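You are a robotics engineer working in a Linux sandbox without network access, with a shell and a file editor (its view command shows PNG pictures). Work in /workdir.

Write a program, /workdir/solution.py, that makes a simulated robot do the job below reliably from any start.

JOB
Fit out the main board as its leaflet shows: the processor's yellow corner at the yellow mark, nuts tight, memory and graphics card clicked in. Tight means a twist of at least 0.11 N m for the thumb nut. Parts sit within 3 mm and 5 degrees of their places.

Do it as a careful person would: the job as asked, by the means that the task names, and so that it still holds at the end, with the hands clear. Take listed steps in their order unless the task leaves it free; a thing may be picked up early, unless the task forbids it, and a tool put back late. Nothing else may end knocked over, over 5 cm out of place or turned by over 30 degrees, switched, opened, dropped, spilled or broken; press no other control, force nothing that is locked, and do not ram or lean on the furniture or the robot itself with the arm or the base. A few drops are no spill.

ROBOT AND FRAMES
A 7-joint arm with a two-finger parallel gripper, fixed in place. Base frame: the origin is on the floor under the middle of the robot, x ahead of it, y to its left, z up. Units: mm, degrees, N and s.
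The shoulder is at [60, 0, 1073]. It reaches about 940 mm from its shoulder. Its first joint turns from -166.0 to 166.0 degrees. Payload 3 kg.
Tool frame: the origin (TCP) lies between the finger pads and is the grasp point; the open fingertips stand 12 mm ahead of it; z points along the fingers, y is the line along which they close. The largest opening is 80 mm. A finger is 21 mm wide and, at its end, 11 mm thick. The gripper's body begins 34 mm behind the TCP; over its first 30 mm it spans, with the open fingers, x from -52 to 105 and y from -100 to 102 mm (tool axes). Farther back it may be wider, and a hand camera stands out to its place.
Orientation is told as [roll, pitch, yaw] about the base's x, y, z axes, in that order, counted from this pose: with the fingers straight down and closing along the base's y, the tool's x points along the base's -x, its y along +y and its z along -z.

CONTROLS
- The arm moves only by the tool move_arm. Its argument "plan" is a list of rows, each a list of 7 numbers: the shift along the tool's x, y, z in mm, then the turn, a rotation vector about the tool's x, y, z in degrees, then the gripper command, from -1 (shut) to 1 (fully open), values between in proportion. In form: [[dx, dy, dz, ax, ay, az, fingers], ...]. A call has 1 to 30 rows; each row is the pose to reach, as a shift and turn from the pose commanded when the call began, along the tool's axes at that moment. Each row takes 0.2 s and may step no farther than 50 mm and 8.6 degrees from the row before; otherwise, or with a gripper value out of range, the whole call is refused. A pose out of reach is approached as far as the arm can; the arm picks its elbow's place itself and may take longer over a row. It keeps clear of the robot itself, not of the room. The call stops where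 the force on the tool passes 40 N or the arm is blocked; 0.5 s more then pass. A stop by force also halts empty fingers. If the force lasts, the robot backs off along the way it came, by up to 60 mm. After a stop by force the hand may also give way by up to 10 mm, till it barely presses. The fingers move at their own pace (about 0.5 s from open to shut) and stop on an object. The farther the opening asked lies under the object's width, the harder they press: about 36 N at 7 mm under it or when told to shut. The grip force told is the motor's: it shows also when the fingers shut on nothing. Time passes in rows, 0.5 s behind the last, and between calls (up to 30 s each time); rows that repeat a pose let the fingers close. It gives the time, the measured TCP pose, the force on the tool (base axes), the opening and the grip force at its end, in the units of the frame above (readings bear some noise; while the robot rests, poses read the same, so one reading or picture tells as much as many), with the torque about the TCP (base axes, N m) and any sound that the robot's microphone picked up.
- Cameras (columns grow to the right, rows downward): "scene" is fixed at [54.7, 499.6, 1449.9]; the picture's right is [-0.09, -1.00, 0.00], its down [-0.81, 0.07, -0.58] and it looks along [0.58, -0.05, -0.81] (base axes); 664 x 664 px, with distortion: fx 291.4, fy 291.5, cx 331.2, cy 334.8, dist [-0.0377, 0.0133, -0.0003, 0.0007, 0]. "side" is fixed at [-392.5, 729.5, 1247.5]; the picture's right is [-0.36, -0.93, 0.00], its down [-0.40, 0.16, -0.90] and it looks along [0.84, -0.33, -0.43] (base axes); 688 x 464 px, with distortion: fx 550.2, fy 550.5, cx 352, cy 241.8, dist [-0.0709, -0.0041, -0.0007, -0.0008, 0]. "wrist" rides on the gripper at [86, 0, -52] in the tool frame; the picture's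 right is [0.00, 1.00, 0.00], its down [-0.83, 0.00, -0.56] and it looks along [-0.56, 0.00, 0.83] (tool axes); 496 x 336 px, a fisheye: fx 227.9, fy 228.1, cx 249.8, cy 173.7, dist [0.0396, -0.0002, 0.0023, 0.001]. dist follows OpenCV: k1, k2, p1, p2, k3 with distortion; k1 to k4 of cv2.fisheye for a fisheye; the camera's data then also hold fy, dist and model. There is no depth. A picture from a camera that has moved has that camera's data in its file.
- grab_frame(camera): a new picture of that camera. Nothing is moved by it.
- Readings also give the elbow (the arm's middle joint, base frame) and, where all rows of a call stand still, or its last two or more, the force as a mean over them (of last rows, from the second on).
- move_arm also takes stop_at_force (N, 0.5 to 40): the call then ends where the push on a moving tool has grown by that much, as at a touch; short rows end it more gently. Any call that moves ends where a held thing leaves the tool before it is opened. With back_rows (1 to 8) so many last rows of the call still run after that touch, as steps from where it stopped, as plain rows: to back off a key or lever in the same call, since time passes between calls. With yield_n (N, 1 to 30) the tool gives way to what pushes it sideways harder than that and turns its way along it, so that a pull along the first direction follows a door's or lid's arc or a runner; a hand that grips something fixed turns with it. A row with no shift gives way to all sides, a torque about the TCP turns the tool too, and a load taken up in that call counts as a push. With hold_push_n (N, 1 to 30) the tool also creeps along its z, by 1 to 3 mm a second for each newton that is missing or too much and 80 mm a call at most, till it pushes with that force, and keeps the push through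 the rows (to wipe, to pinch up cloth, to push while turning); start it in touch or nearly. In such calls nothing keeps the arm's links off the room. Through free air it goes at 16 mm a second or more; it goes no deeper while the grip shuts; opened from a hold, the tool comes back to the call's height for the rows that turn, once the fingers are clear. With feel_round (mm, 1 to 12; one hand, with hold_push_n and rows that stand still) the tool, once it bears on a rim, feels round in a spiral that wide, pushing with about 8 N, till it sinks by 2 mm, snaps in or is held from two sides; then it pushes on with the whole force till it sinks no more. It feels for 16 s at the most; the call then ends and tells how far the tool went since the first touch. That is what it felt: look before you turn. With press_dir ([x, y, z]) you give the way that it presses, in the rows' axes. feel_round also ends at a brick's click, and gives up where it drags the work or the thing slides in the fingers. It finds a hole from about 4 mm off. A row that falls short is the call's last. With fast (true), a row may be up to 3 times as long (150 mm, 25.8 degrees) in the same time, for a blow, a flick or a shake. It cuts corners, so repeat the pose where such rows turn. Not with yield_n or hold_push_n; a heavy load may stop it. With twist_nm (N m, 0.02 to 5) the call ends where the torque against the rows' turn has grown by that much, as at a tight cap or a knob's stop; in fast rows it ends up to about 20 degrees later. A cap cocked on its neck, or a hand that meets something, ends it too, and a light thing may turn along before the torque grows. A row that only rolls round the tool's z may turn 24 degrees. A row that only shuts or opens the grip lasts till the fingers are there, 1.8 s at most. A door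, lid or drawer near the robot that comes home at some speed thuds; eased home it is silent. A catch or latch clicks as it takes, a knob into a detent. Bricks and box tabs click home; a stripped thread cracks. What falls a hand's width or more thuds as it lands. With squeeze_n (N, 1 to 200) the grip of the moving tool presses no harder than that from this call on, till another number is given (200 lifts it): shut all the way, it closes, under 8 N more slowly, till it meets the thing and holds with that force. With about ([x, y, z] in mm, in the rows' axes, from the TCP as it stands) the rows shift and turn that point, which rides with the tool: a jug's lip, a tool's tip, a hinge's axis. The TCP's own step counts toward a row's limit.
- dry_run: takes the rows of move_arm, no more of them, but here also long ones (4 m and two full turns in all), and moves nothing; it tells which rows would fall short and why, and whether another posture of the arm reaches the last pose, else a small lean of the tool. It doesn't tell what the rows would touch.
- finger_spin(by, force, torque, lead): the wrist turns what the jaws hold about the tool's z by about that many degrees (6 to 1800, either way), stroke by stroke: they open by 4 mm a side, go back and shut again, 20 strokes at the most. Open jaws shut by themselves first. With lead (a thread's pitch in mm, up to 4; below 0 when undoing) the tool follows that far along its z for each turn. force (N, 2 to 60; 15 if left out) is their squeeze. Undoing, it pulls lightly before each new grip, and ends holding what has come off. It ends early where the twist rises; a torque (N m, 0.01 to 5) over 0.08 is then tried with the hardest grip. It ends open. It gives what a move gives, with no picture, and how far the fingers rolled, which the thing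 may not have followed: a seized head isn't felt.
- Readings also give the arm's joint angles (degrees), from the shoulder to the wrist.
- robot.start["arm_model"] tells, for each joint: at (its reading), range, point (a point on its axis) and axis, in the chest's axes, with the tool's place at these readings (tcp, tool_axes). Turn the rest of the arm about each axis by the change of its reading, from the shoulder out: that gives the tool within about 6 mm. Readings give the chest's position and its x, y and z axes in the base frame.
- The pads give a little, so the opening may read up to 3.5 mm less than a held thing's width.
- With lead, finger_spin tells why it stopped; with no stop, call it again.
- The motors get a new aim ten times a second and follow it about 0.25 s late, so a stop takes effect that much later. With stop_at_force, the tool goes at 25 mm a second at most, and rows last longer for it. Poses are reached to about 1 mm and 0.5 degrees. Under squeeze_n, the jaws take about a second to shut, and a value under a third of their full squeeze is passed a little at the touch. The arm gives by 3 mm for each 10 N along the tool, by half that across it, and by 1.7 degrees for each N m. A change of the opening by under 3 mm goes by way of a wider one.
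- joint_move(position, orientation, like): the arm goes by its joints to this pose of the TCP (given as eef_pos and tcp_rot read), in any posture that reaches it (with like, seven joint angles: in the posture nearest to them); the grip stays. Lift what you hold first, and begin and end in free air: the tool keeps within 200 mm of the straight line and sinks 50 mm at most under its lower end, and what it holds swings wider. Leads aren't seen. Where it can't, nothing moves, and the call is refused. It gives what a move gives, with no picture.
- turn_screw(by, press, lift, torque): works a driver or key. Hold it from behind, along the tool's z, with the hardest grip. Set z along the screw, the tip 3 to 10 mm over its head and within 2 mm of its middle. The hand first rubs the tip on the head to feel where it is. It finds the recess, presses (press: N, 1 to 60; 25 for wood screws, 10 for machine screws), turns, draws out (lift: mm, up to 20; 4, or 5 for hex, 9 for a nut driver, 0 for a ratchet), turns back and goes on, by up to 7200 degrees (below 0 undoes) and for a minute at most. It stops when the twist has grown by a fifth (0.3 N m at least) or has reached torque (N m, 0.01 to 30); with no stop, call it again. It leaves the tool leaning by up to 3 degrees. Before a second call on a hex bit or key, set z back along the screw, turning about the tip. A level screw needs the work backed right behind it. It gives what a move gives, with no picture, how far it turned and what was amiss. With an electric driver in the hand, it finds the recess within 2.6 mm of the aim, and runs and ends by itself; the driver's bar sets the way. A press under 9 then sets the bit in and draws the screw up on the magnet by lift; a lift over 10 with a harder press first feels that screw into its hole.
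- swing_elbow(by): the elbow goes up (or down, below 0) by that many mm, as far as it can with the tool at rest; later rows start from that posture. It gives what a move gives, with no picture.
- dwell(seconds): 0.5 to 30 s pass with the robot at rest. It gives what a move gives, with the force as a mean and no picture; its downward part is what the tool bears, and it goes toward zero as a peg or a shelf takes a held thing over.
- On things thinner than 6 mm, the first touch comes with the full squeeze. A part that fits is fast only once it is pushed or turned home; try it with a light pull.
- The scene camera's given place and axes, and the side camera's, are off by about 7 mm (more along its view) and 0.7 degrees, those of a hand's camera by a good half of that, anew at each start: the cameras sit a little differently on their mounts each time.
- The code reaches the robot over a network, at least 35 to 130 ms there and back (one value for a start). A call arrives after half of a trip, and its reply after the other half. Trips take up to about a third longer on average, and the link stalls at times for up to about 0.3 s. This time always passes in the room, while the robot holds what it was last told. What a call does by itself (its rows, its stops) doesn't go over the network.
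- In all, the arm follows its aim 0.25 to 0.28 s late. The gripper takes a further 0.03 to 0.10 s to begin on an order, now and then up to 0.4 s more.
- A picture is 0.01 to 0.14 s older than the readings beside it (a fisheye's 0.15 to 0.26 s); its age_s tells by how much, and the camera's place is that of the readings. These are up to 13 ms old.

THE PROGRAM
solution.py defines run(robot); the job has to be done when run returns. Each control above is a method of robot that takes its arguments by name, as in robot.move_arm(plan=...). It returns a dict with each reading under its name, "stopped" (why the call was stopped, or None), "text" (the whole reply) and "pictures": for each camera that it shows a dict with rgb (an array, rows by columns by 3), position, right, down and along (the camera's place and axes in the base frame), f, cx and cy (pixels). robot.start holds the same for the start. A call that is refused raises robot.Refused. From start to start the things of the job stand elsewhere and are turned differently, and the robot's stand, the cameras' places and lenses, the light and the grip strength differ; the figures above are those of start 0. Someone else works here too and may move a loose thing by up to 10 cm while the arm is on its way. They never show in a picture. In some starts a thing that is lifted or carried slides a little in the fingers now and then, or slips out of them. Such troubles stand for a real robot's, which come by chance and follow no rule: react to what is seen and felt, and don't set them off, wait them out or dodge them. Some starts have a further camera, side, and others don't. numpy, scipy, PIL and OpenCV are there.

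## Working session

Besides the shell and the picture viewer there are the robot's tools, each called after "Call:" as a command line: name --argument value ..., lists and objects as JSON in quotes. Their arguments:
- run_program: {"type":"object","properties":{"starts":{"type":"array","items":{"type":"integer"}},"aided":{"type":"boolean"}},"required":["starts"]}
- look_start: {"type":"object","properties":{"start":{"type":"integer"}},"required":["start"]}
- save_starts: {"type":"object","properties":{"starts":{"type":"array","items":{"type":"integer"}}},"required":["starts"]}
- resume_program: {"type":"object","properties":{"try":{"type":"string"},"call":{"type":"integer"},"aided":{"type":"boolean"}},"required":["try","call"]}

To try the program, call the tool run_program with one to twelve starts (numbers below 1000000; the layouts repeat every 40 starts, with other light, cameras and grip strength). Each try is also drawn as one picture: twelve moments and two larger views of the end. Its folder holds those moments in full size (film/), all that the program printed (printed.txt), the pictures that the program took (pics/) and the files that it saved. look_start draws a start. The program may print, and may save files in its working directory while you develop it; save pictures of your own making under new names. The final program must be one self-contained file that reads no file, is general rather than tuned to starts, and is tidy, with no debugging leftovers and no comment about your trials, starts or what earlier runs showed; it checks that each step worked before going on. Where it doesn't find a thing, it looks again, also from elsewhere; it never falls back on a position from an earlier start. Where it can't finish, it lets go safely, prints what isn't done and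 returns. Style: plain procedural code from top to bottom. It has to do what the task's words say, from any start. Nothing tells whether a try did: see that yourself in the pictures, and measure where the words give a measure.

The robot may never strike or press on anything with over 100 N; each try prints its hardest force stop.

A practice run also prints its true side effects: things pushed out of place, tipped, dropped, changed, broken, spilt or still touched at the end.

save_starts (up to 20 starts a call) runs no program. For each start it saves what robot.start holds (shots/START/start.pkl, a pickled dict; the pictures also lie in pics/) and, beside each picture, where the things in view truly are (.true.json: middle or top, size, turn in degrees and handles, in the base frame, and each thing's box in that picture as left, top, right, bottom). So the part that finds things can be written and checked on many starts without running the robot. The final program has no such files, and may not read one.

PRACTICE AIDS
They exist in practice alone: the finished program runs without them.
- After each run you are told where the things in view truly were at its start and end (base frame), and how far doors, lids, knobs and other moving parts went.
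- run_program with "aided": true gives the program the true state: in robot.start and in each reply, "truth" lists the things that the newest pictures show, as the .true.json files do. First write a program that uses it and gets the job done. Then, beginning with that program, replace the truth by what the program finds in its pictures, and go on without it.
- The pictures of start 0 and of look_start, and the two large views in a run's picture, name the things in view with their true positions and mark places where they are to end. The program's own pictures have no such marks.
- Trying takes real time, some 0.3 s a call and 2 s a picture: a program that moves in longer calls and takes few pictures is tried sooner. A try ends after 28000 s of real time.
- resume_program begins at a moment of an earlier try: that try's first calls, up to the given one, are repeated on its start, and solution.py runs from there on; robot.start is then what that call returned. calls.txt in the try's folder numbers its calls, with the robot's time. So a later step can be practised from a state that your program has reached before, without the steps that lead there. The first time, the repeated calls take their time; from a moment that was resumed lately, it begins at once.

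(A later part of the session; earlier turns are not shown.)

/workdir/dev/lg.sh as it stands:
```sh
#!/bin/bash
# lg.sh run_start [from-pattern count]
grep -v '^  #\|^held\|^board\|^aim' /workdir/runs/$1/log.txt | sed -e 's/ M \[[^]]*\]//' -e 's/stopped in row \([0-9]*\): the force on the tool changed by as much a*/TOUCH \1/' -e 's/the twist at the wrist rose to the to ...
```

Call:
run_program --starts '[9,10,12,14,17,18,19,20,21,22]'

```text
start 9: the program ran to its end; ended at 1476 s after 398 calls; force stops 0; side effects: none; picture: runs/028_start9/film.png
truly, at the start (base frame, mm): main board middle [511.0, 386.0, 765.0], turned -67.0 degrees; processor middle [220.0, 485.0, 760.0], turned -46.0 degrees; water block middle [338.0, 563.0, 764.0], turned -57.0 degrees; thumb nut middle [88.0, 566.0, 762.0], turned -154.0 degrees; thumb nut middle [46.0, 589.0, 753.0], turned -176.0 degrees; thumb nut middle [139.0, 553.0, 762.0], turned 115.0 degrees; thumb nut middle [178.0, 517.0, 762.0], turned -46.0 degrees; memory stick middle [193.0, 679.0, 769.0], turned -46.0 degrees; memory stick middle [227.0, 643.0, 769.0], turned -46.0 degrees; graphics card middle [348.0, 694.0, 805.0], turned -46.0 degrees; keycap middle [595.0, 166.0, 746.0], turned -39.0 degrees; keycap middle [556.0, 127.0, 746.0], turned -50.0 degrees; keycap middle [634.0, 205.0, 746.0], turned -50.0 degrees; keycap middle [631.0, 129.0, 746.0], turned -45.0 degrees; keycap middle [593.0, 91.0, 746.0], turned -42.0 degrees; keycap middle [672.0, 244.0, 746.0], turned -39.0 degrees
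truly, at the end (base frame, mm): main board middle [509.0, 385.0, 765.0], turned -67.0 degrees; processor middle [487.0, 376.0, 773.0], turned -67.0 degrees; water block middle [488.0, 376.0, 787.0], turned -67.0 degrees; thumb nut middle [508.0, 427.0, 794.0], turned 135.0 degrees; thumb nut middle [467.0, 324.0, 794.0], turned 40.0 degrees; thumb nut middle [538.0, 355.0, 794.0], turned -51.0 degrees; thumb nut middle [436.0, 396.0, 794.0], turned -54.0 degrees; memory stick middle [514.0, 313.0, 790.0], turned -67.0 degrees; memory stick middle [460.0, 439.0, 790.0], turned -67.0 degrees; graphics card middle [588.0, 407.0, 826.0], turned -67.0 degrees; keycap middle [595.0, 166.0, 746.0], turned -39.0 degrees; keycap middle [556.0, 127.0, 746.0], turned -50.0 degrees; keycap middle [634.0, 205.0, 746.0], turned -50.0 degrees; keycap middle [631.0, 129.0, 746.0], turned -45.0 degrees; keycap middle [593.0, 91.0, 746.0], turned -42.0 degrees; keycap middle [672.0, 244.0, 746.0], turned -39.0 degrees
END real 1182 cpu 66 {'grab_frame': (92, 117), 'move_arm': (287, 365), 'finger_spin': (19, 618)} fitted 9

start 10: the program ran to its end; ended at 1653 s after 482 calls; force stops 1, the hardest at 40 N; side effects: none; picture: runs/028_start10/film.png
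truly, at the start (base frame, mm): main board middle [706.0, 397.0, 765.0], turned -35.0 degrees; processor middle [422.0, 448.0, 760.0], turned -44.0 degrees; water block middle [521.0, 528.0, 766.0], turned 147.0 degrees; thumb nut middle [236.0, 571.0, 753.0], turned 126.0 degrees; thumb nut middle [248.0, 525.0, 753.0], turned -43.0 degrees; thumb nut middle [354.0, 547.0, 762.0], turned -143.0 degrees; thumb nut middle [366.0, 484.0, 762.0], turned -54.0 degrees; memory stick middle [389.0, 642.0, 769.0], turned -44.0 degrees; memory stick middle [425.0, 607.0, 769.0], turned -44.0 degrees; graphics card middle [544.0, 661.0, 805.0], turned -44.0 degrees
truly, at the end (base frame, mm): main board middle [668.0, 359.0, 765.0], turned -47.0 degrees; processor middle [650.0, 343.0, 773.0], turned -47.0 degrees; water block middle [651.0, 343.0, 787.0], turned 133.0 degrees; thumb nut middle [648.0, 288.0, 794.0], turned 49.0 degrees; thumb nut middle [705.0, 341.0, 794.0], turned -112.0 degrees; thumb nut middle [595.0, 345.0, 794.0], turned 171.0 degrees; thumb nut middle [652.0, 398.0, 794.0], turned -167.0 degrees; memory stick middle [697.0, 292.0, 790.0], turned -47.0 degrees; memory stick middle [603.0, 393.0, 790.0], turned -47.0 degrees; graphics card middle [734.0, 407.0, 826.0], turned -47.0 degrees
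END real 1299 cpu 63 {'grab_frame': (106, 125), 'move_arm': (359, 499), 'finger_spin': (17, 598)} fitted 9

start 12: the program ran to its end; ended at 1872 s after 546 calls; force stops 0; side effects: none; picture: runs/028_start12/film.png
truly, at the start (base frame, mm): main board middle [678.0, 387.0, 765.0], turned -48.0 degrees; processor middle [441.0, 455.0, 760.0], turned -45.0 degrees; water block middle [499.0, 549.0, 767.0], turned 121.0 degrees; thumb nut middle [225.0, 601.0, 753.0], turned -19.0 degrees; thumb nut middle [281.0, 624.0, 753.0], turned 43.0 degrees; thumb nut middle [345.0, 673.0, 753.0], turned 171.0 degrees; thumb nut middle [415.0, 520.0, 762.0], turned -160.0 degrees; memory stick middle [410.0, 648.0, 769.0], turned -45.0 degrees; memory stick middle [445.0, 613.0, 769.0], turned -45.0 degrees; graphics card middle [565.0, 666.0, 805.0], turned -45.0 degrees; parts holder middle [483.0, 582.0, 759.0], turned -45.0 degrees
truly, at the end (base frame, mm): main board middle [663.0, 371.0, 765.0], turned -52.0 degrees; processor middle [644.0, 357.0, 773.0], turned -52.0 degrees; water block middle [644.0, 357.0, 787.0], turned 128.0 degrees; thumb nut middle [650.0, 411.0, 794.0], turned 62.0 degrees; thumb nut middle [698.0, 350.0, 794.0], turned -90.0 degrees; thumb nut middle [637.0, 302.0, 794.0], turned 37.0 degrees; thumb nut middle [589.0, 363.0, 794.0], turned 123.0 degrees; memory stick middle [687.0, 302.0, 790.0], turned -52.0 degrees; memory stick middle [601.0, 411.0, 790.0], turned -51.0 degrees; graphics card middle [732.0, 413.0, 826.0], turned -52.0 degrees; parts holder middle [482.0, 583.0, 759.0], turned -45.0 degrees
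END real 1518 cpu 117 {'grab_frame': (116, 132), 'move_arm': (407, 538), 'finger_spin': (23, 715)} fitted 9

start 14: the program ran to its end; ended at 1390 s after 403 calls; force stops 0; side effects: none; picture: runs/028_start14/film.png
truly, at the start (base frame, mm): main board middle [587.0, 380.0, 765.0], turned -105.0 degrees; processor middle [321.0, 479.0, 760.0], turned -46.0 degrees; water block middle [441.0, 555.0, 764.0], turned 119.0 degrees; thumb nut middle [184.0, 511.0, 753.0], turned -145.0 degrees; thumb nut middle [258.0, 575.0, 762.0], turned -1.0 degrees; thumb nut middle [248.0, 419.0, 753.0], turned -112.0 degrees; thumb nut middle [297.0, 563.0, 762.0], turned -114.0 degrees; memory stick middle [292.0, 673.0, 769.0], turned -46.0 degrees; memory stick middle [327.0, 637.0, 769.0], turned -46.0 degrees; graphics card middle [457.0, 679.0, 805.0], turned -46.0 degrees; keycap middle [626.0, 127.0, 746.0], turned -50.0 degrees; keycap middle [665.0, 166.0, 746.0], turned -39.0 degrees; keycap middle [663.0, 91.0, 746.0], turned -42.0 degrees; keycap middle [704.0, 205.0, 746.0], turned -50.0 degrees; keycap middle [702.0, 129.0, 746.0], turned -45.0 degrees; keycap middle [743.0, 244.0, 746.0], turned -39.0 degrees
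truly, at the end (base frame, mm): main board middle [585.0, 380.0, 765.0], turned -105.0 degrees; processor middle [562.0, 386.0, 773.0], turned -105.0 degrees; water block middle [562.0, 386.0, 787.0], turned 75.0 degrees; thumb nut middle [534.0, 433.0, 794.0], turned 179.0 degrees; thumb nut middle [515.0, 358.0, 794.0], turned -40.0 degrees; thumb nut middle [610.0, 414.0, 794.0], turned 166.0 degrees; thumb nut middle [590.0, 338.0, 794.0], turned -144.0 degrees; memory stick middle [545.0, 319.0, 790.0], turned -105.0 degrees; memory stick middle [580.0, 453.0, 790.0], turned -105.0 degrees; graphics card middle [661.0, 349.0, 826.0], turned -105.0 degrees; keycap middle [626.0, 127.0, 746.0], turned -50.0 degrees; keycap middle [665.0, 166.0, 746.0], turned -39.0 degrees; keycap middle [663.0, 91.0, 746.0], turned -42.0 degrees; keycap middle [704.0, 205.0, 746.0], turned -50.0 degrees; keycap middle [702.0, 129.0, 746.0], turned -45.0 degrees; keycap middle [743.0, 244.0, 746.0], turned -39.0 degrees
END real 1181 cpu 83 {'grab_frame': (85, 108), 'move_arm': (299, 410), 'finger_spin': (19, 560)} fitted 9

start 17: the program ran to its end; ended at 1402 s after 407 calls; force stops 0; side effects: none; picture: runs/028_start17/film.png
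truly, at the start (base frame, mm): main board middle [564.0, 284.0, 765.0], turned -35.0 degrees; processor middle [351.0, 417.0, 760.0], turned -50.0 degrees; water block middle [433.0, 505.0, 767.0], turned -50.0 degrees; thumb nut middle [267.0, 462.0, 762.0], turned 41.0 degrees; thumb nut middle [221.0, 456.0, 753.0], turned -151.0 degrees; thumb nut middle [343.0, 315.0, 753.0], turned -61.0 degrees; thumb nut middle [311.0, 452.0, 762.0], turned -50.0 degrees; memory stick middle [338.0, 612.0, 769.0], turned -50.0 degrees; memory stick middle [370.0, 574.0, 769.0], turned -50.0 degrees; graphics card middle [494.0, 616.0, 805.0], turned -50.0 degrees; parts holder middle [405.0, 540.0, 759.0], turned -50.0 degrees; arcade stick case middle [144.0, 723.0, 786.0], turned -45.0 degrees
truly, at the end (base frame, mm): main board middle [563.0, 284.0, 765.0], turned -35.0 degrees; processor middle [549.0, 265.0, 773.0], turned -35.0 degrees; water block middle [549.0, 265.0, 787.0], turned -35.0 degrees; thumb nut middle [558.0, 210.0, 794.0], turned 0.0 degrees; thumb nut middle [495.0, 255.0, 794.0], turned 62.0 degrees; thumb nut middle [540.0, 319.0, 794.0], turned -135.0 degrees; thumb nut middle [603.0, 274.0, 794.0], turned -89.0 degrees; memory stick middle [606.0, 225.0, 790.0], turned -35.0 degrees; memory stick middle [493.0, 304.0, 790.0], turned -35.0 degrees; graphics card middle [618.0, 344.0, 826.0], turned -35.0 degrees; parts holder middle [404.0, 540.0, 759.0], turned -50.0 degrees; arcade stick case middle [144.0, 723.0, 786.0], turned -45.0 degrees
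END real 1093 cpu 40 {'grab_frame': (93, 117), 'move_arm': (294, 415), 'finger_spin': (20, 514)} fitted 9

start 18: the program ran to its end; ended at 1348 s after 365 calls; force stops 0; side effects: none; picture: runs/028_start18/film.png
truly, at the start (base frame, mm): main board middle [613.0, 318.0, 765.0], turned -58.0 degrees; processor middle [405.0, 419.0, 760.0], turned -45.0 degrees; water block middle [497.0, 508.0, 767.0], turned 12.0 degrees; thumb nut middle [310.0, 629.0, 753.0], turned -19.0 degrees; thumb nut middle [223.0, 564.0, 753.0], turned -144.0 degrees; thumb nut middle [272.0, 472.0, 753.0], turned 161.0 degrees; thumb nut middle [362.0, 494.0, 762.0], turned -134.0 degrees; memory stick middle [374.0, 613.0, 769.0], turned -45.0 degrees; memory stick middle [410.0, 577.0, 769.0], turned -45.0 degrees; graphics card middle [530.0, 631.0, 805.0], turned -45.0 degrees; parts holder middle [448.0, 547.0, 759.0], turned -45.0 degrees
truly, at the end (base frame, mm): main board middle [611.0, 318.0, 765.0], turned -58.0 degrees; processor middle [591.0, 305.0, 773.0], turned -58.0 degrees; water block middle [591.0, 306.0, 787.0], turned 122.0 degrees; thumb nut middle [603.0, 359.0, 794.0], turned -131.0 degrees; thumb nut middle [578.0, 252.0, 794.0], turned 118.0 degrees; thumb nut middle [644.0, 292.0, 794.0], turned 78.0 degrees; thumb nut middle [537.0, 318.0, 794.0], turned 120.0 degrees; memory stick middle [627.0, 246.0, 790.0], turned -58.0 degrees; memory stick middle [554.0, 364.0, 790.0], turned -58.0 degrees; graphics card middle [685.0, 351.0, 826.0], turned -58.0 degrees; parts holder middle [447.0, 547.0, 759.0], turned -45.0 degrees
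END real 1072 cpu 49 {'grab_frame': (84, 108), 'move_arm': (261, 365), 'finger_spin': (20, 537)} fitted 9

start 19: the program ran to its end; ended at 1483 s after 405 calls; force stops 0; side effects: none; picture: runs/028_start19/film.png
truly, at the start (base frame, mm): main board middle [636.0, 368.0, 765.0], turned -45.0 degrees; processor middle [374.0, 438.0, 760.0], turned -46.0 degrees; water block middle [479.0, 502.0, 764.0], turned 8.0 degrees; thumb nut middle [144.0, 601.0, 753.0], turned 134.0 degrees; thumb nut middle [269.0, 650.0, 753.0], turned -83.0 degrees; thumb nut middle [304.0, 523.0, 762.0], turned 7.0 degrees; thumb nut middle [321.0, 447.0, 762.0], turned 129.0 degrees; memory stick middle [346.0, 632.0, 769.0], turned -46.0 degrees; memory stick middle [381.0, 596.0, 769.0], turned -46.0 degrees; graphics card middle [502.0, 647.0, 805.0], turned -46.0 degrees; parts holder middle [418.0, 565.0, 759.0], turned -46.0 degrees
truly, at the end (base frame, mm): main board middle [632.0, 367.0, 765.0], turned -45.0 degrees; processor middle [616.0, 350.0, 773.0], turned -45.0 degrees; water block middle [615.0, 349.0, 787.0], turned -45.0 degrees; thumb nut middle [671.0, 350.0, 794.0], turned 12.0 degrees; thumb nut middle [616.0, 295.0, 794.0], turned -173.0 degrees; thumb nut middle [615.0, 405.0, 794.0], turned -9.0 degrees; thumb nut middle [560.0, 350.0, 794.0], turned 37.0 degrees; memory stick middle [664.0, 301.0, 790.0], turned -45.0 degrees; memory stick middle [567.0, 399.0, 790.0], turned -45.0 degrees; graphics card middle [697.0, 416.0, 826.0], turned -45.0 degrees; parts holder middle [417.0, 565.0, 759.0], turned -46.0 degrees
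END real 1143 cpu 45 {'grab_frame': (82, 102), 'move_arm': (303, 371), 'finger_spin': (20, 619)} fitted 9

start 20: the program ran to its end; ended at 1448 s after 401 calls; force stops 0; side effects: none; picture: runs/028_start20/film.png
truly, at the start (base frame, mm): main board middle [482.0, 377.0, 765.0], turned -142.0 degrees; processor middle [316.0, 505.0, 760.0], turned -46.0 degrees; water block middle [416.0, 608.0, 767.0], turned 164.0 degrees; thumb nut middle [238.0, 624.0, 762.0], turned 57.0 degrees; thumb nut middle [141.0, 552.0, 753.0], turned 40.0 degrees; thumb nut middle [223.0, 577.0, 762.0], turned 56.0 degrees; thumb nut middle [247.0, 542.0, 762.0], turned -83.0 degrees; memory stick middle [289.0, 699.0, 769.0], turned -46.0 degrees; memory stick middle [324.0, 663.0, 769.0], turned -46.0 degrees; graphics card middle [445.0, 714.0, 805.0], turned -46.0 degrees; parts holder middle [361.0, 631.0, 759.0], turned -46.0 degrees
truly, at the end (base frame, mm): main board middle [481.0, 376.0, 765.0], turned -142.0 degrees; processor middle [466.0, 395.0, 773.0], turned -142.0 degrees; water block middle [466.0, 396.0, 787.0], turned -142.0 degrees; thumb nut middle [472.0, 450.0, 794.0], turned -37.0 degrees; thumb nut middle [460.0, 340.0, 794.0], turned -122.0 degrees; thumb nut middle [411.0, 401.0, 794.0], turned -113.0 degrees; thumb nut middle [521.0, 389.0, 794.0], turned 120.0 degrees; memory stick middle [412.0, 352.0, 790.0], turned -142.0 degrees; memory stick middle [520.0, 438.0, 790.0], turned -142.0 degrees; graphics card middle [523.0, 306.0, 826.0], turned -142.0 degrees; parts holder middle [361.0, 633.0, 759.0], turned -47.0 degrees
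END real 1187 cpu 59 {'grab_frame': (87, 106), 'move_arm': (294, 410), 'finger_spin': (20, 601)} fitted 9

start 21: the program ran to its end; ended at 1525 s after 426 calls; force stops 0; side effects: none; picture: runs/028_start21/film.png
truly, at the start (base frame, mm): main board middle [612.0, 391.0, 765.0], turned -49.0 degrees; processor middle [405.0, 490.0, 760.0], turned -45.0 degrees; water block middle [496.0, 545.0, 764.0], turned 124.0 degrees; thumb nut middle [305.0, 600.0, 762.0], turned -116.0 degrees; thumb nut middle [180.0, 637.0, 753.0], turned -164.0 degrees; thumb nut middle [337.0, 547.0, 762.0], turned -45.0 degrees; thumb nut middle [314.0, 512.0, 753.0], turned -155.0 degrees; memory stick middle [374.0, 684.0, 769.0], turned -45.0 degrees; memory stick middle [410.0, 648.0, 769.0], turned -45.0 degrees; graphics card middle [530.0, 701.0, 805.0], turned -45.0 degrees; parts holder middle [448.0, 617.0, 759.0], turned -45.0 degrees
truly, at the end (base frame, mm): main board middle [610.0, 390.0, 765.0], turned -49.0 degrees; processor middle [591.0, 374.0, 773.0], turned -49.0 degrees; water block middle [592.0, 374.0, 787.0], turned 131.0 degrees; thumb nut middle [646.0, 370.0, 794.0], turned -165.0 degrees; thumb nut middle [595.0, 429.0, 794.0], turned 87.0 degrees; thumb nut middle [536.0, 378.0, 794.0], turned -142.0 degrees; thumb nut middle [587.0, 319.0, 794.0], turned 134.0 degrees; memory stick middle [637.0, 321.0, 790.0], turned -49.0 degrees; memory stick middle [546.0, 426.0, 790.0], turned -49.0 degrees; graphics card middle [678.0, 434.0, 826.0], turned -49.0 degrees; parts holder middle [445.0, 619.0, 759.0], turned -45.0 degrees
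END real 1240 cpu 64 {'grab_frame': (97, 117), 'move_arm': (309, 395), 'finger_spin': (20, 650)} fitted 9

start 22: the program ran to its end; ended at 1722 s after 496 calls; force stops 0; side effects: none; picture: runs/028_start22/film.png
truly, at the start (base frame, mm): main board middle [548.0, 537.0, 765.0], turned -134.0 degrees; processor middle [299.0, 566.0, 760.0], turned -39.0 degrees; water block middle [346.0, 639.0, 765.0], turned -128.0 degrees; thumb nut middle [163.0, 782.0, 753.0], turned 57.0 degrees; thumb nut middle [101.0, 708.0, 753.0], turned -65.0 degrees; thumb nut middle [114.0, 633.0, 753.0], turned 149.0 degrees; thumb nut middle [170.0, 574.0, 753.0], turned 7.0 degrees; memory stick middle [249.0, 756.0, 769.0], turned -39.0 degrees; memory stick middle [287.0, 724.0, 769.0], turned -39.0 degrees; graphics card middle [402.0, 789.0, 805.0], turned -39.0 degrees
truly, at the end (base frame, mm): main board middle [535.0, 528.0, 765.0], turned -132.0 degrees; processor middle [517.0, 544.0, 773.0], turned -131.0 degrees; water block middle [517.0, 544.0, 787.0], turned -132.0 degrees; thumb nut middle [572.0, 547.0, 794.0], turned -82.0 degrees; thumb nut middle [520.0, 489.0, 794.0], turned -159.0 degrees; thumb nut middle [462.0, 541.0, 794.0], turned -5.0 degrees; thumb nut middle [514.0, 599.0, 794.0], turned -49.0 degrees; memory stick middle [471.0, 493.0, 790.0], turned -132.0 degrees; memory stick middle [563.0, 596.0, 790.0], turned -132.0 degrees; graphics card middle [588.0, 467.0, 826.0], turned -132.0 degrees
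END real 1398 cpu 52 {'grab_frame': (89, 107), 'move_arm': (386, 522), 'finger_spin': (21, 699)} fitted 9
```

```bash
cd /workdir; grep -H "TROUBLE\|STOP\|thud\|crack" runs/028*/log.txt | cut -c10-260; echo; dev/lg.sh 028_start10 | grep -A14 "===== thumb" | head -50
```

```text
start10/log.txt:TROUBLE the processor does not go in
start10/log.txt:   STOP install/set_in/aim_at/settle/send stopped in row 3: the force on the tool passed its limit at 40 N (the readings are from after the stop); the commanded pose is now the measured one 1, the hardest at 40 N t 247.6 [-0.2, 0.0, -0
start10/log.txt:TROUBLE the arm was stopped on its way
start10/log.txt:   STOP set_in/travel/follow/<genexpr>/send stopped in row 3: the held thing left the tool; the commanded pose is now the measured one 1, the hardest at 40 N t 1559.2 [2.4, -0.7, -0.5] [517.4, 633.3, 892.7]
start10/log.txt:TROUBLE the arm was stopped on its way
start12/log.txt:TROUBLE the thumb nut is no longer where it was seen
start12/log.txt:TROUBLE the hand met something on its way to the thumb nut
start12/log.txt:TROUBLE the thumb nut is no longer where it was seen
start12/log.txt:TROUBLE the hand met something on its way to the thumb nut
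start12/log.txt:TROUBLE the hand met something on its way to the thumb nut
start14/log.txt:   STOP set_in/travel/follow/<genexpr>/send stopped in row 7: the held thing left the tool; the commanded pose is now the measured one None t 1099.2 [3.4, -1.3, 1.5] [345.4, 599.6, 866.2]
start14/log.txt:TROUBLE the arm was stopped on its way
start14/log.txt:   STOP scoop/move/follow/<genexpr>/send stopped in row 5: the held thing left the tool; the commanded pose is now the measured one None t 1231.4 [0.1, 0.7, 0.0] [305.7, 659.4, 787.8]
start17/log.txt:   STOP persist/install/set_in/push_down/send stopped in row 3: it sank and bears again, or is held from two sides; the commanded pose is now the measured one None t 134.1 [0.1, 1.3, -0.6] [550.6, 264.7, 782.6]
start17/log.txt:TROUBLE the thumb nut is no longer where it was seen
start18/log.txt:TROUBLE the fingers missed the thumb nut
start19/log.txt:   STOP set_in/travel/follow/<genexpr>/send stopped in row 10: the held thing left the tool; the commanded pose is now the measured one None t 466.2 [1.7, -1.4, -0.1] [312.2, 522.0, 833.8]
start19/log.txt:TROUBLE the arm was stopped on its way
start20/log.txt:   STOP set_in/travel/follow/<genexpr>/send stopped in row 14: the held thing left the tool; the commanded pose is now the measured one None t 158.8 [1.0, -0.2, -0.5] [391.0, 474.1, 829.6]
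start20/log.txt:TROUBLE the arm was stopped on its way
start20/log.txt:   STOP set_in/travel/follow/<genexpr>/send stopped in row 15: the held thing left the tool; the commanded pose is now the measured one None t 747.3 [0.9, 0.5, 1.0] [412.4, 401.7, 832.0]
start20/log.txt:TROUBLE the arm was stopped on its way
start21/log.txt:TROUBLE the hand met something on its way to the thumb nut
start21/log.txt:TROUBLE the hand met something on its way to the thumb nut
start21/log.txt:TROUBLE the hand met something on its way to the thumb nut
start21/log.txt:   STOP set_in/travel/follow/<genexpr>/send stopped in row 20: the held thing left the tool; the commanded pose is now the measured one None t 1049.9 [0.5, -0.8, -0.3] [586.2, 433.9, 841.9]
start21/log.txt:TROUBLE the arm was stopped on its way
start9/log.txt:TROUBLE the thumb nut is no longer where it was seen
start9/log.txt:   STOP set_in/travel/follow/<genexpr>/send stopped in row 13: the held thing left the tool; the commanded pose is now the measured one None t 665.6 [2.0, -1.3, -0.1] [253.7, 460.2, 833.2]
start9/log.txt:TROUBLE the arm was stopped on its way
start9/log.txt:   STOP set_in/travel/follow/<genexpr>/send stopped in row 9: the held thing left the tool; the commanded pose is now the measured one None t 713.7 [0.0, 0.0, -0.1] [291.1, 435.9, 825.6]
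start9/log.txt:TROUBLE the arm was stopped on its way
start9/log.txt:   STOP set_in/travel/follow/<genexpr>/send stopped in row 11: the held thing left the tool; the commanded pose is now the measured one None t 758.6 [0.0, -0.7, 0.3] [387.7, 374.6, 829.6]
start9/log.txt:TROUBLE the arm was stopped on its way

===== thumb nut
see thumb nut (353.85 547.42 761.95 | yaw 0.00 tilt 0.03) [0.91, 0.9] 
grasp thumb nut 1 (0.00 0.00 7.00 | 90.00 -155.88 -0.00) w 15 27 tool (353.85 547.42 768.95 | yaw 60.00 tilt 0.03)
see thumb nut (353.89 547.42 761.95 | yaw 0.01 tilt 0.09) [0.91, 0.88] 
shut t 418.8 F [-0.06, 0.06, 0.11] w 14.7 21.9 |  
down (0.02 -0.11 4.27 | 0.09 -0.02 0.10) t 431.8 F [-0.1, -0.6, 0.4] w 14.7 21.2 | TOUCH 9 
spin {'by': 1200.0, 'force': 20, 'torque': 0.08} (-0.61 -0.87 20.70 | -0.19 -0.74 -61.31) t 511.3 F [-0.18, -0.13, 0.2] w 24.5 0.0 |  {rolled: '1200.0', 'strokes': '8'}
fitted? thumb nut (-0.12 0.46 2.41 | -0.12 0.04 -0.00) 0.87
spin {'by': 1200.0, 'force': 20, 'torque': 0.08} (-0.12 -0.08 18.60 | 0.17 -0.39 113.74) t 589.3 F [-0.19, -0.05, -0.15] w 24.5 0.1 | TWIST {rolled: '953.0', 'strokes': '8'}
fitted? thumb nut (0.03 0.29 -0.28 | 0.01 -0.07 0.00) 0.88
spin {'by': 400, 'force': 60, 'torque': 0.22} (0.09 -0.23 17.35 | -0.34 0.28 73.72) t 625.2 F [-0.2, 0.12, -0.07] w 24.3 0.1 |  {rolled: '400.0', 'strokes': '4'}
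spin {'by': 60, 'force': 60, 'torque': 0.13} (-0.15 -0.61 17.45 | 0.14 -0.03 62.92) t 640.1 F [-0.12, -0.07, -0.04] w 23.4 0.0 | TWIST {rolled: '1.0', 'strokes': '2'}
fitted? thumb nut (0.08 0.25 -0.09 | 0.11 0.20 0.00) 0.83
fitted? thumb nut (0.19 0.14 -0.34 | 0.03 -0.04 0.00) 0.8
===== thumb nut
see thumb nut (247.43 524.22 752.97 | yaw 0.00 tilt 0.01) [0.88, 0.86] 
grasp thumb nut 1 (0.00 0.00 7.00 | 109.58 -142.80 -0.00) w 15 27 tool (247.43 524.22 759.97 | yaw 75.00 tilt 0.01)
see thumb nut (247.58 524.53 753.14 | yaw 0.00 tilt 0.01) [0.82, 0.8] 
shut t 666.2 F [0.09, -0.22, -0.2] w 15.0 21.9 |  
down (-0.22 -0.03 4.48 | 0.18 0.18 0.10) t 682.5 F [-0.9, -0.4, 0.2] w 15.0 22.9 | TOUCH 9 
spin {'by': 1200.0, 'force': 20, 'torque': 0.08} (0.36 -0.85 19.49 | 0.55 0.04 -35.50) t 758.2 F [-0.2, -0.12, -0.14] w 24.5 0.2 |  {rolled: '1190.0', 'strokes': '8'}
fitted? thumb nut (0.17 -0.44 1.86 | 0.11 -0.24 0.00) 0.87
spin {'by': 1196.556327189106, 'force': 20, 'torque': 0.08} (-0.03 -0.35 17.19 | -0.44 -0.03 120.51) t 833.5 F [-0.07, -0.07, 0.11] w 24.6 0.1 | TWIST {rolled: '979.0', 'strokes': '8'}
fitted? thumb nut (0.02 0.08 0.21 | 0.04 0.03 -0.00) 0.76
spin {'by': 400, 'force': 60, 'torque': 0.22} (0.06 0.54 17.66 | -0.14 0.17 80.83) t 869.9 F [-0.04, -0.21, -0.11] w 23.6 0.1 |  {rolled: '400.0', 'strokes': '4'}
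spin {'by': 60, 'force': 60, 'torque': 0.13} (0.21 0.26 16.56 | -0.06 0.09 66.83) t 885.6 F [-0.1, -0.17, -0.02] w 24.3 0.2 | TWIST {rolled: '2.0', 'strokes': '2'}
fitted? thumb nut (0.12 0.00 0.15 | -0.08 -0.15 0.00) 0.79
fitted? thumb nut (0.15 -0.01 0.11 | -0.03 0.00 0.00) 0.79
===== thumb nut
see thumb nut (235.61 571.23 753.02 | yaw 0.00 tilt 0.02) [0.78, 0.77] 
grasp thumb nut 13 (0.00 0.00 12.00 | 155.88 -90.00 0.00) w 15 27 tool (235.61 571.23 765.02 | yaw 120.00 tilt 0.02)
see thumb nut (235.72 570.78 752.91 | yaw 0.01 tilt 0.02) [0.85, 0.82] 
shut t 911.4 F [-0.19, 0.03, 0.09] w 14.9 21.9 |  
slid? 0.8 0.87
down (0.11 -0.18 4.57 | -0.17 -0.07 -0.12) t 934.6 F [0.2, 0.2, 0.0] w 14.8 22.6 | TOUCH 10 
spin {'by': 1200.0, 'force': 20, 'torque': 0.08} (-0.19 -0.38 19.70 | 0.10 -0.27 -50.43) t 997.0 F [0.22, 0.34, -0.05] w 24.4 0.0 |  {rolled: '1070.0', 'strokes': '7'}
fitted? thumb nut (0.13 -0.28 2.38 | -0.05 0.02 0.00) 0.89
spin {'by': 1200.0, 'force': 20, 'torque': 0.08} (0.09 -0.18 18.06 | 0.51 -0.13 -50.82) t 1067.3 F [0.03, 0.19, 0.04] w 24.4 0.1 |  {rolled: '1080.0', 'strokes': '7'}
fitted? thumb nut (-0.03 -0.12 0.16 | -0.16 0.18 0.00) 0.87
spin {'by': 430.3897663124394, 'force': 20, 'torque': 0.08} (-0.13 0.11 17.76 | -0.22 -0.26 101.19) t 1090.9 F [-0.15, 0.04, -0.07] w 24.4 0.0 | TWIST {rolled: '21.0', 'strokes': '2'}
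fitted? thumb nut (0.15 0.09 0.19 | -0.06 -0.13 0.00) 0.86
spin {'by': 400, 'force': 60, 'torque': 0.22} (0.76 -0.88 17.65 | -0.13 0.19 -59.10) t 1128.1 F [0.04, -0.22, -0.09] w 23.7 0.0 |  {rolled: '400.0', 'strokes': '5'}
spin {'by': 60, 'force': 60, 'torque': 0.13} (0.04 -0.63 17.55 | -0.03 -0.30 -10.60) t 1151.9 F [0.01, 0.03, 0.24] w 24.7 0.0 | TWIST {rolled: '13.0', 'strokes': '2'}
--
===== thumb nut
holder (463.26 577.52 749.00 | yaw -44.26 tilt 0.00) 0.62
survey 
   thumb nut (366.25 483.57 762.01 | yaw -0.00 tilt 0.01) 0.95 
   graphics card (545.33 661.14 805.34 | yaw -44.24 tilt 0.61) 0.86 
   memory stick (424.56 606.79 769.52 | yaw -44.38 tilt 0.00) 0.85 
```

```bash
cd /workdir && grep -v "^  #" runs/028_start10/log.txt | sed -n '/===== processor/,/===== water/p' | sed -e 's/ M \[[^]]*\]//' | cut -c1-170 | head -110
```

```text
===== processor
board (-0.30 -0.21 -0.00 | 0.00 0.00 -0.02) 0.89
drag board [-38.37 -39.41   0.  ] 17 22
dragged t 61.9 F [5.58, 6.86, 0.42] w 20.5 21.6 |  
board (-1.17 1.73 0.00 | 0.00 0.00 0.55) 0.11
board (0.11 0.34 0.00 | 0.00 0.00 0.08) 0.92
see processor (422.68 447.80 761.45 | yaw -44.30 tilt 0.08) [0.89] 
grasp processor 1 (0.00 0.00 8.50 | 127.28 -127.28 -0.00) w 40 52 tool (422.68 447.79 769.95 | yaw 45.70 tilt 0.08)
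see processor (422.60 448.61 760.63 | yaw -44.28 tilt 0.53) [0.89] 
shut t 98.7 F [0.07, 0.02, -0.26] w 39.4 21.6 |  
held (-0.07 0.44 -0.12 | 0.04 0.00 0.02) 0.87
board (-0.21 0.14 0.01 | 0.00 0.00 -0.01) 0.76
held (-0.04 0.10 0.07 | -0.00 0.07 0.00) 0.9
board (-0.00 -0.21 0.05 | 0.00 0.00 0.01) 0.68
aim (-0.77 -0.11 5.52 | -0.29 0.31 -0.33)
held (0.01 -0.02 -0.01 | 0.01 -0.01 -0.01) 0.89
board (0.23 -0.15 0.05 | 0.00 0.00 0.06) 0.66
aim (0.20 -0.12 5.47 | -0.08 -0.21 0.13)
down (0.13 0.38 1.97 | -0.08 -0.11 0.13) t 127.2 F [-0.1, -0.2, 0.8] w 39.4 22.5 | stopped in row 6: the force on the tool changed by as much a 
lean (0.02 0.65 1.77 | 0.32 0.19 -0.18) t 129.2 F [-1.53, -1.28, 3.53] w 39.4 22.0 |  
held (0.02 -0.04 -0.02 | -0.00 -0.01 0.00) 0.88
board (-0.26 0.20 0.05 | 0.00 0.00 -0.04) 0.69
aim (0.40 -0.38 5.05 | 0.13 0.09 0.36)
held (-0.00 0.02 0.01 | 0.01 0.02 -0.00) 0.87
board (-0.05 -0.08 0.04 | 0.00 0.00 0.02) 0.71
aim (0.09 -0.26 5.59 | -0.19 -0.01 0.15)
down (0.01 -0.46 1.59 | -0.19 -0.01 0.15) t 146.8 F [0.3, -0.3, 0.7] w 39.4 22.5 | stopped in row 7: the force on the tool changed by as much a 
lean (0.07 -0.37 1.59 | 0.01 0.09 0.25) t 148.8 F [-1.29, -1.13, 3.44] w 39.4 21.9 |  
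feel (-0.47 -0.55 1.70 | -0.39 -0.11 0.35) t 165.7 F [-0.25, 1.36, 6.46] w 39.4 22.0 |  {'the tool went since the first touch': '[-0.5, 0.3, 0.2]'}
held (-0.00 0.11 -0.13 | 0.04 -0.12 -0.11) 0.84
board (0.04 -0.17 0.02 | 0.00 0.00 -0.02) 0.68
aim (-0.03 0.10 5.21 | 0.13 -0.05 0.38)
down (0.23 -0.06 1.91 | 0.03 0.05 -0.12) t 176.7 F [-0.4, -0.8, 0.5] w 39.4 22.3 | stopped in row 6: the force on the tool changed by as much a 
lean (0.22 0.11 1.81 | 0.23 0.15 -0.02) t 178.7 F [-1.52, -0.95, 3.55] w 39.4 22.0 |  
feel (0.21 1.02 1.81 | 0.13 -0.05 -0.32) t 195.6 F [0.13, -0.12, 6.79] w 39.4 22.6 |  {'the tool went since the first touch': '[0.5, 0.5, 0.1]'}
held (-0.02 0.02 0.02 | -0.00 0.00 0.02) 0.83
board (0.08 0.04 0.01 | 0.00 0.00 -0.06) 0.69
aim (-0.16 0.43 5.67 | 0.13 -0.05 0.13)
held (0.00 -0.01 -0.02 | -0.00 -0.01 -0.00) 0.84
board (0.10 -0.03 0.02 | 0.00 0.00 -0.00) 0.71
aim (0.23 -0.04 5.48 | 0.14 -0.05 0.13)
down (-0.69 0.20 1.88 | 0.14 -0.05 0.23) t 218.8 F [-1.1, 0.5, -0.5] w 39.4 22.0 | stopped in row 7: the force on the tool changed by as much a 
lean (-0.70 0.35 1.78 | 0.24 0.05 0.23) t 220.8 F [-1.53, -0.88, 3.38] w 39.4 21.6 |  
feel (-0.64 -0.04 1.88 | 0.04 0.15 0.83) t 237.6 F [-0.49, 1.01, 6.61] w 39.4 21.8 |  {'the tool went since the first touch': '[-0.2, -0.2, 0.0]'}
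TROUBLE the processor does not go in
 t 238.6 F [1.0, 3.2, 0.6] w 39.4 21.8 |  
board (0.07 0.16 -0.01 | 0.00 0.00 0.04) 0.91
slid? 0.67 0.77
held (-0.00 -0.17 0.02 | -0.13 0.07 0.17) 0.67
board (-0.23 0.10 0.03 | 0.00 0.00 -0.05) 0.75
   STOP install/set_in/aim_at/settle/send stopped in row 3: the force on the tool passed its limit at 40 N (the readings are from after the stop); the commanded pose is n
TROUBLE the arm was stopped on its way
 t 247.6 F [-0.2, 0.0, -0.1] w 39.4 22.0 | stopped in row 3: the force on the tool passed its limit at  
board (-0.02 -0.38 -0.00 | 0.00 0.00 0.10) 0.91
touch down (-0.25 0.29 0.02 | -0.14 0.12 -0.21) t 262.4 F [-0.2, 0.0, 0.4] w 39.4 21.8 | stopped in row 10: the force on the tool changed by as much  
holder (463.07 577.44 749.00 | yaw -44.22 tilt 0.00) 0.53
survey 
   thumb nut (353.73 547.41 762.01 | yaw -0.00 tilt 0.00) 0.89 
   thumb nut (247.79 524.62 753.00 | yaw -0.00 tilt 0.00) 0.88 
   thumb nut (236.08 570.32 752.98 | yaw 0.00 tilt 0.03) 0.87 
   graphics card (545.30 661.22 805.17 | yaw -44.31 tilt 0.54) 0.87 
   water block (521.23 528.36 764.68 | yaw -33.75 tilt 8.35) 0.85 
   memory stick (388.25 642.20 769.51 | yaw -44.87 tilt 0.01) 0.83 
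   processor (422.52 449.50 765.38 | yaw -44.05 tilt 0.01) 0.83 
   memory stick (424.33 606.69 769.50 | yaw -44.06 tilt 0.01) 0.81
board (0.14 0.12 -0.01 | 0.00 0.00 -0.02) 0.9
drag board [-17.44 -17.92   0.  ] 17 22
dragged t 307.2 F [7.27, 5.04, 0.1] w 18.7 21.7 |  
board (-0.25 7.16 0.00 | 0.00 0.00 -3.71) 0.9
see processor (422.89 447.84 761.52 | yaw -44.10 tilt 0.11) [0.88] 
grasp processor 1 (0.00 0.00 8.50 | 127.28 -127.28 -0.00) w 40 52 tool (422.91 447.83 770.02 | yaw 45.90 tilt 0.11)
see processor (422.61 448.66 760.44 | yaw -44.15 tilt 0.61) [0.9] 
shut t 333.7 F [0.38, 0.05, 0.12] w 38.9 21.4 |  
held (-0.03 0.46 -0.17 | 0.06 -0.07 -0.08) 0.91
board (0.27 -0.09 0.01 | 0.00 0.00 0.05) 0.71
held (-0.02 -0.01 0.00 | -0.01 0.01 0.00) 0.9
board (-0.48 0.26 0.02 | 0.00 0.00 -0.07) 0.73
aim (0.20 -0.06 5.40 | -0.04 0.30 0.00)
down (-0.00 0.01 1.50 | -0.04 0.20 0.00) t 347.8 F [1.2, 0.1, 1.4] w 38.9 21.6 | stopped in row 7: the force on the tool changed by as much a 
lean (0.02 0.16 1.40 | 0.06 -0.00 -0.10) t 349.8 F [-1.45, -0.63, 3.69] w 38.9 22.5 |  
board (-0.16 0.17 0.00 | 0.00 0.00 0.06) 0.82
fitted? processor (0.18 0.42 -0.04 | -0.07 -0.16 -0.01) 0.77
===== water block
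```

```bash
cd /workdir && grep "STOP.*40 N (" runs/028_start10/log.txt | cut -c200-; for r in runs/02[2-8]*/; do echo -n "$r "; sed -n '/===== processor/,/===== water/p' $r/log.txt | grep "^down\|^lean\|^feel" | awk '{printf "%s %s; ", $1, $4}'; echo; done | cut -c6-200
```

```text
rdest at 40 N t 247.6 [-0.2, 0.0, -0.1] [663.7, 351.8, 785.2]
022_start11/ down 0.36; 
022_start16/ down 2.51; lean 2.11; down 2.78; lean 2.28; feel 0.08; 
022_start26/ down 0.70; 
022_start33/ down 0.11; 
022_start35/ down 0.01; 
022_start4/ 
022_start42/ down 1.10; 
022_start5/ down 1.30; 
022_start7/ down 1.66; lean 0.06; 
022_start8/ down 2.01; lean 0.21; 
023_start1/ 
024_start38/ 
025_start1/ 
025_start33/ 
025_start38/ 
026_start1/ down 1.45; lean 1.35; 
026_start38/ down 2.63; lean 2.43; down 3.02; lean 2.52; feel 1.02; 
027_start1/ down 2.31; lean 2.01; down 1.80; lean 1.70; feel 1.70; down 1.69; lean 1.68; feel 1.89; down 1.58; lean 1.48; feel 1.08; 
027_start38/ down 2.86; lean 2.46; down 2.83; lean 2.53; feel 0.73; down 5.40; lean 0.53; 
028_start10/ down 1.97; lean 1.77; down 1.59; lean 1.59; feel 1.70; down 1.91; lean 1.81; feel 1.81; down 1.88; lean 1.78; feel 1.88; down 1.50; lean 1.40; 
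028_start12/ down 2.14; lean 0.84; 
028_start14/ down 1.17; 
028_start17/ down 1.52; lean 1.42; down 1.45; lean 1.45; feel 1.45; down 1.58; lean 1.58; feel 1.58; down 1.36; 
028_start18/ down 1.37; 
028_start19/ down 0.75; 
028_start20/ down 2.44; lean 1.75; down 1.22; 
028_start21/ down 0.35; 
028_start22/ down 2.47; lean 2.17; down 2.18; lean 2.08; feel 0.28; 
028_start9/ down -1.10; sed: can't read runs/023_start1//log.txt: No such file or directory
sed: can't read runs/024_start38//log.txt: No such file or directory
```

```bash
cd /workdir && dev/lg.sh 028_start12 | grep -v "^spin\|^fitted\|^   [a-z]" | sed -n '/===== thumb/,/===== memory/p' | cut -c1-150 | head -90
```

```text
===== thumb nut
see thumb nut (415.07 520.36 762.00 | yaw -0.00 tilt 0.01) [0.93, 0.91] 
grasp thumb nut 0 (0.00 0.00 7.00 | 109.58 -142.80 -0.00) w 15 27 tool (415.07 520.36 769.00 | yaw 75.00 tilt 0.01)
see thumb nut (415.33 520.14 762.07 | yaw 0.00 tilt 0.06) [0.87, 0.85] 
shut t 154.2 F [0.12, 0.0, 0.53] w 15.0 22.6 |  
down (0.37 0.43 3.99 | 0.19 0.11 0.03) t 176.3 F [2.0, -0.1, -3.5] w 15.0 23.3 | TOUCH 9 
===== thumb nut
see thumb nut (224.77 601.28 752.94 | yaw -0.00 tilt 0.05) [0.77, 0.75] 
grasp thumb nut 13 (0.00 0.00 12.00 | 155.88 -90.00 0.00) w 15 27 tool (224.77 601.27 764.94 | yaw 120.00 tilt 0.05)
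see thumb nut (224.79 601.29 752.92 | yaw -0.01 tilt 0.08) [0.39, 0.31] 
TROUBLE the thumb nut is no longer where it was seen
 t 405.1 F [-0.01, -0.2, -0.41] w 27.7 0.0 |  
holder (483.54 582.97 748.99 | yaw -44.97 tilt 0.00) 0.54
survey 
see thumb nut (281.88 623.09 761.21 | yaw 39.81 tilt 22.05) [0.53, 0.54] fallen
see thumb nut (281.18 624.35 754.27 | yaw -59.77 tilt 3.47) [0.67, 0.67] fallen
grasp thumb nut 17 (0.00 0.00 12.00 | 173.87 46.59 0.00) w 15 27 tool (280.47 624.20 766.25 | yaw 150.25 tilt 3.47)
see thumb nut (281.22 624.69 753.41 | yaw 0.00 tilt 0.06) [0.66, 0.67] 
grasp thumb nut 13 (0.00 0.00 12.00 | 155.88 -90.00 0.00) w 15 27 tool (281.22 624.67 765.41 | yaw 120.00 tilt 0.06)
see thumb nut (281.18 624.70 753.66 | yaw 0.02 tilt 0.11) [0.7, 0.68] 
shut t 475.9 F [-0.23, -0.03, 0.21] w 14.7 23.1 |  
down (0.30 0.27 4.67 | -0.01 0.04 0.09) t 502.2 F [0.0, 0.1, 0.7] w 14.6 23.1 | TOUCH 10 
===== thumb nut
see thumb nut (344.71 673.52 752.98 | yaw -0.00 tilt 0.04) [0.72, 0.7] 
grasp thumb nut 13 (0.00 0.00 12.00 | 155.88 -90.00 0.00) w 15 27 tool (344.72 673.53 764.98 | yaw 120.00 tilt 0.04)
see thumb nut (344.29 673.51 752.98 | yaw 0.00 tilt 0.07) [0.72, 0.71] 
TROUBLE the hand met something on its way to the thumb nut
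 t 741.5 F [0.6, -0.4, 1.0] w 27.7 0.0 | TOUCH 10 
holder (483.33 582.80 748.99 | yaw -44.55 tilt 0.00) 0.48
survey 
see thumb nut (344.77 673.70 753.02 | yaw 0.00 tilt 0.01) [0.76, 0.74] 
grasp thumb nut 14 (0.00 0.00 12.00 | 173.87 -46.59 0.00) w 15 27 tool (344.77 673.70 765.02 | yaw 150.00 tilt 0.01)
see thumb nut (345.68 672.32 755.26 | yaw 60.03 tilt 1.93) [0.66, 0.68] fallen
grasp thumb nut 10 (0.00 0.00 7.00 | 127.28 -127.28 -0.00) w 15 27 tool (345.81 672.13 762.25 | yaw 150.01 tilt 1.93)
see thumb nut (344.58 673.46 753.15 | yaw -0.00 tilt 0.02) [0.59, 0.67] 
grasp thumb nut 14 (0.00 0.00 12.00 | 173.87 -46.59 0.00) w 15 27 tool (344.58 673.46 765.15 | yaw 150.00 tilt 0.02)
see thumb nut (344.62 673.17 753.26 | yaw -0.00 tilt 0.05) [0.71, 0.68] 
shut t 802.6 F [-0.08, -0.09, 0.39] w 14.5 23.3 |  
down (-0.05 0.03 4.15 | -0.08 0.03 -0.39) t 818.5 F [-0.4, 0.1, 0.1] w 14.5 23.4 | TOUCH 9 
===== thumb nut
see thumb nut (725.77 337.82 776.06 | yaw -78.77 tilt 59.06) [0.14, np.float64(0.25)] fallen
TROUBLE the thumb nut is no longer where it was seen
 t 1169.7 F [-0.12, 0.03, -0.01] w 32.6 0.1 |  
holder (483.19 582.82 748.98 | yaw -45.03 tilt 0.00) 0.52
survey 
see thumb nut (175.44 652.28 747.96 | yaw 50.84 tilt 89.98) [0.83, 0.81] 
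grasp thumb nut 132 (0.00 10.00 14.00 | 69.28 -69.28 69.28) w 15 27 tool (186.32 643.47 757.97 | yaw 141.00 tilt 0.02)
see thumb nut (175.19 652.41 748.00 | yaw 50.85 tilt 89.94) [0.79, 0.77] 
TROUBLE the hand met something on its way to the thumb nut
 t 1202.0 F [-0.2, -0.5, 1.1] w 27.3 0.1 | TOUCH 5 
holder (483.29 582.54 748.98 | yaw -44.98 tilt 0.00) 0.52
survey 
see thumb nut (175.26 652.38 747.93 | yaw 50.87 tilt 89.98) [0.86, 0.84] 
grasp thumb nut 175 (0.00 10.00 0.00 | 69.28 -69.28 69.28) w 15 27 tool (175.26 652.38 757.93 | yaw 140.90 tilt 0.02)
see thumb nut (175.10 652.43 747.91 | yaw 50.95 tilt 89.97) [0.85, 0.82] 
TROUBLE the hand met something on its way to the thumb nut
 t 1235.8 F [-0.3, 0.2, 1.4] w 26.7 0.0 | TOUCH 4 
holder (483.54 582.65 748.97 | yaw -44.95 tilt 0.00) 0.52
survey 
see thumb nut (175.18 652.22 747.97 | yaw 51.43 tilt 89.99) [0.84, 0.82] 
grasp thumb nut 185 (0.00 9.00 0.00 | 0.00 127.28 -127.28) w 26 38 tool (175.18 652.23 756.97 | yaw 51.45 tilt 0.01)
see thumb nut (175.40 652.38 748.26 | yaw 50.27 tilt 89.97) [0.64, 0.63] 
shut t 1289.6 F [-5.37, -4.22, 15.34] w 25.2 22.8 |  
turn nut 90 0 (441.17 518.98 756.89 | yaw -17.09 tilt 90.07) tool (440.06 519.27 768.23 | yaw 80.00 tilt 0.00)
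touch down (2.19 -3.57 -0.27 | -0.60 1.30 0.21) t 1305.2 F [1.0, 0.4, -0.4] w 25.2 23.5 | TOUCH 5 
see thumb nut (442.57 515.84 757.36 | yaw 79.92 tilt 89.99) [0.7, 0.71] 
grasp thumb nut 88 (0.00 10.41 11.09 | 102.80 102.80 -39.46) w 15 27 tool (453.49 513.90 767.77 | yaw -10.05 tilt 47.99)
see thumb nut (443.69 515.51 757.47 | yaw 79.13 tilt 89.98) [0.68, 0.65] 
shut t 1338.8 F [-0.23, 0.15, -0.03] w 14.1 23.6 |  
turn nut 42 -39 (440.51 455.62 771.22 | yaw 169.73 tilt 2.98) tool (439.25 446.18 783.14 | yaw 80.00 tilt 39.00)
touch down (-0.24 -0.53 -0.92 | -0.03 -0.00 -0.16) t 1356.7 F [-0.2, 0.7, 1.0] w 14.1 22.8 | TOUCH 9 
see thumb nut (441.18 455.05 771.45 | yaw 82.14 tilt 0.72) [0.84, 0.83] fallen
grasp thumb nut 0 (0.00 0.00 7.00 | 23.49 178.46 0.00) w 15 27 tool (441.13 454.99 778.45 | yaw 67.14 tilt 0.72)
see thumb nut (441.20 455.18 771.31 | yaw 0.01 tilt 0.08) [0.81, 0.82] 
grasp thumb nut 0 (0.00 0.00 7.00 | 109.58 -142.80 -0.00) w 15 27 tool (441.20 455.17 778.31 | yaw 75.01 tilt 0.08)
see thumb nut (441.22 455.18 771.39 | yaw 0.04 tilt 0.21) [0.86, 0.83] 
shut t 1392.9 F [0.04, 0.0, -0.05] w 14.8 23.5 |  
down (-0.15 0.34 4.09 | -0.02 -0.16 0.06) t 1414.8 F [-0.9, -0.3, -0.2] w 14.8 23.5 | TOUCH 9 
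===== memory stick
```

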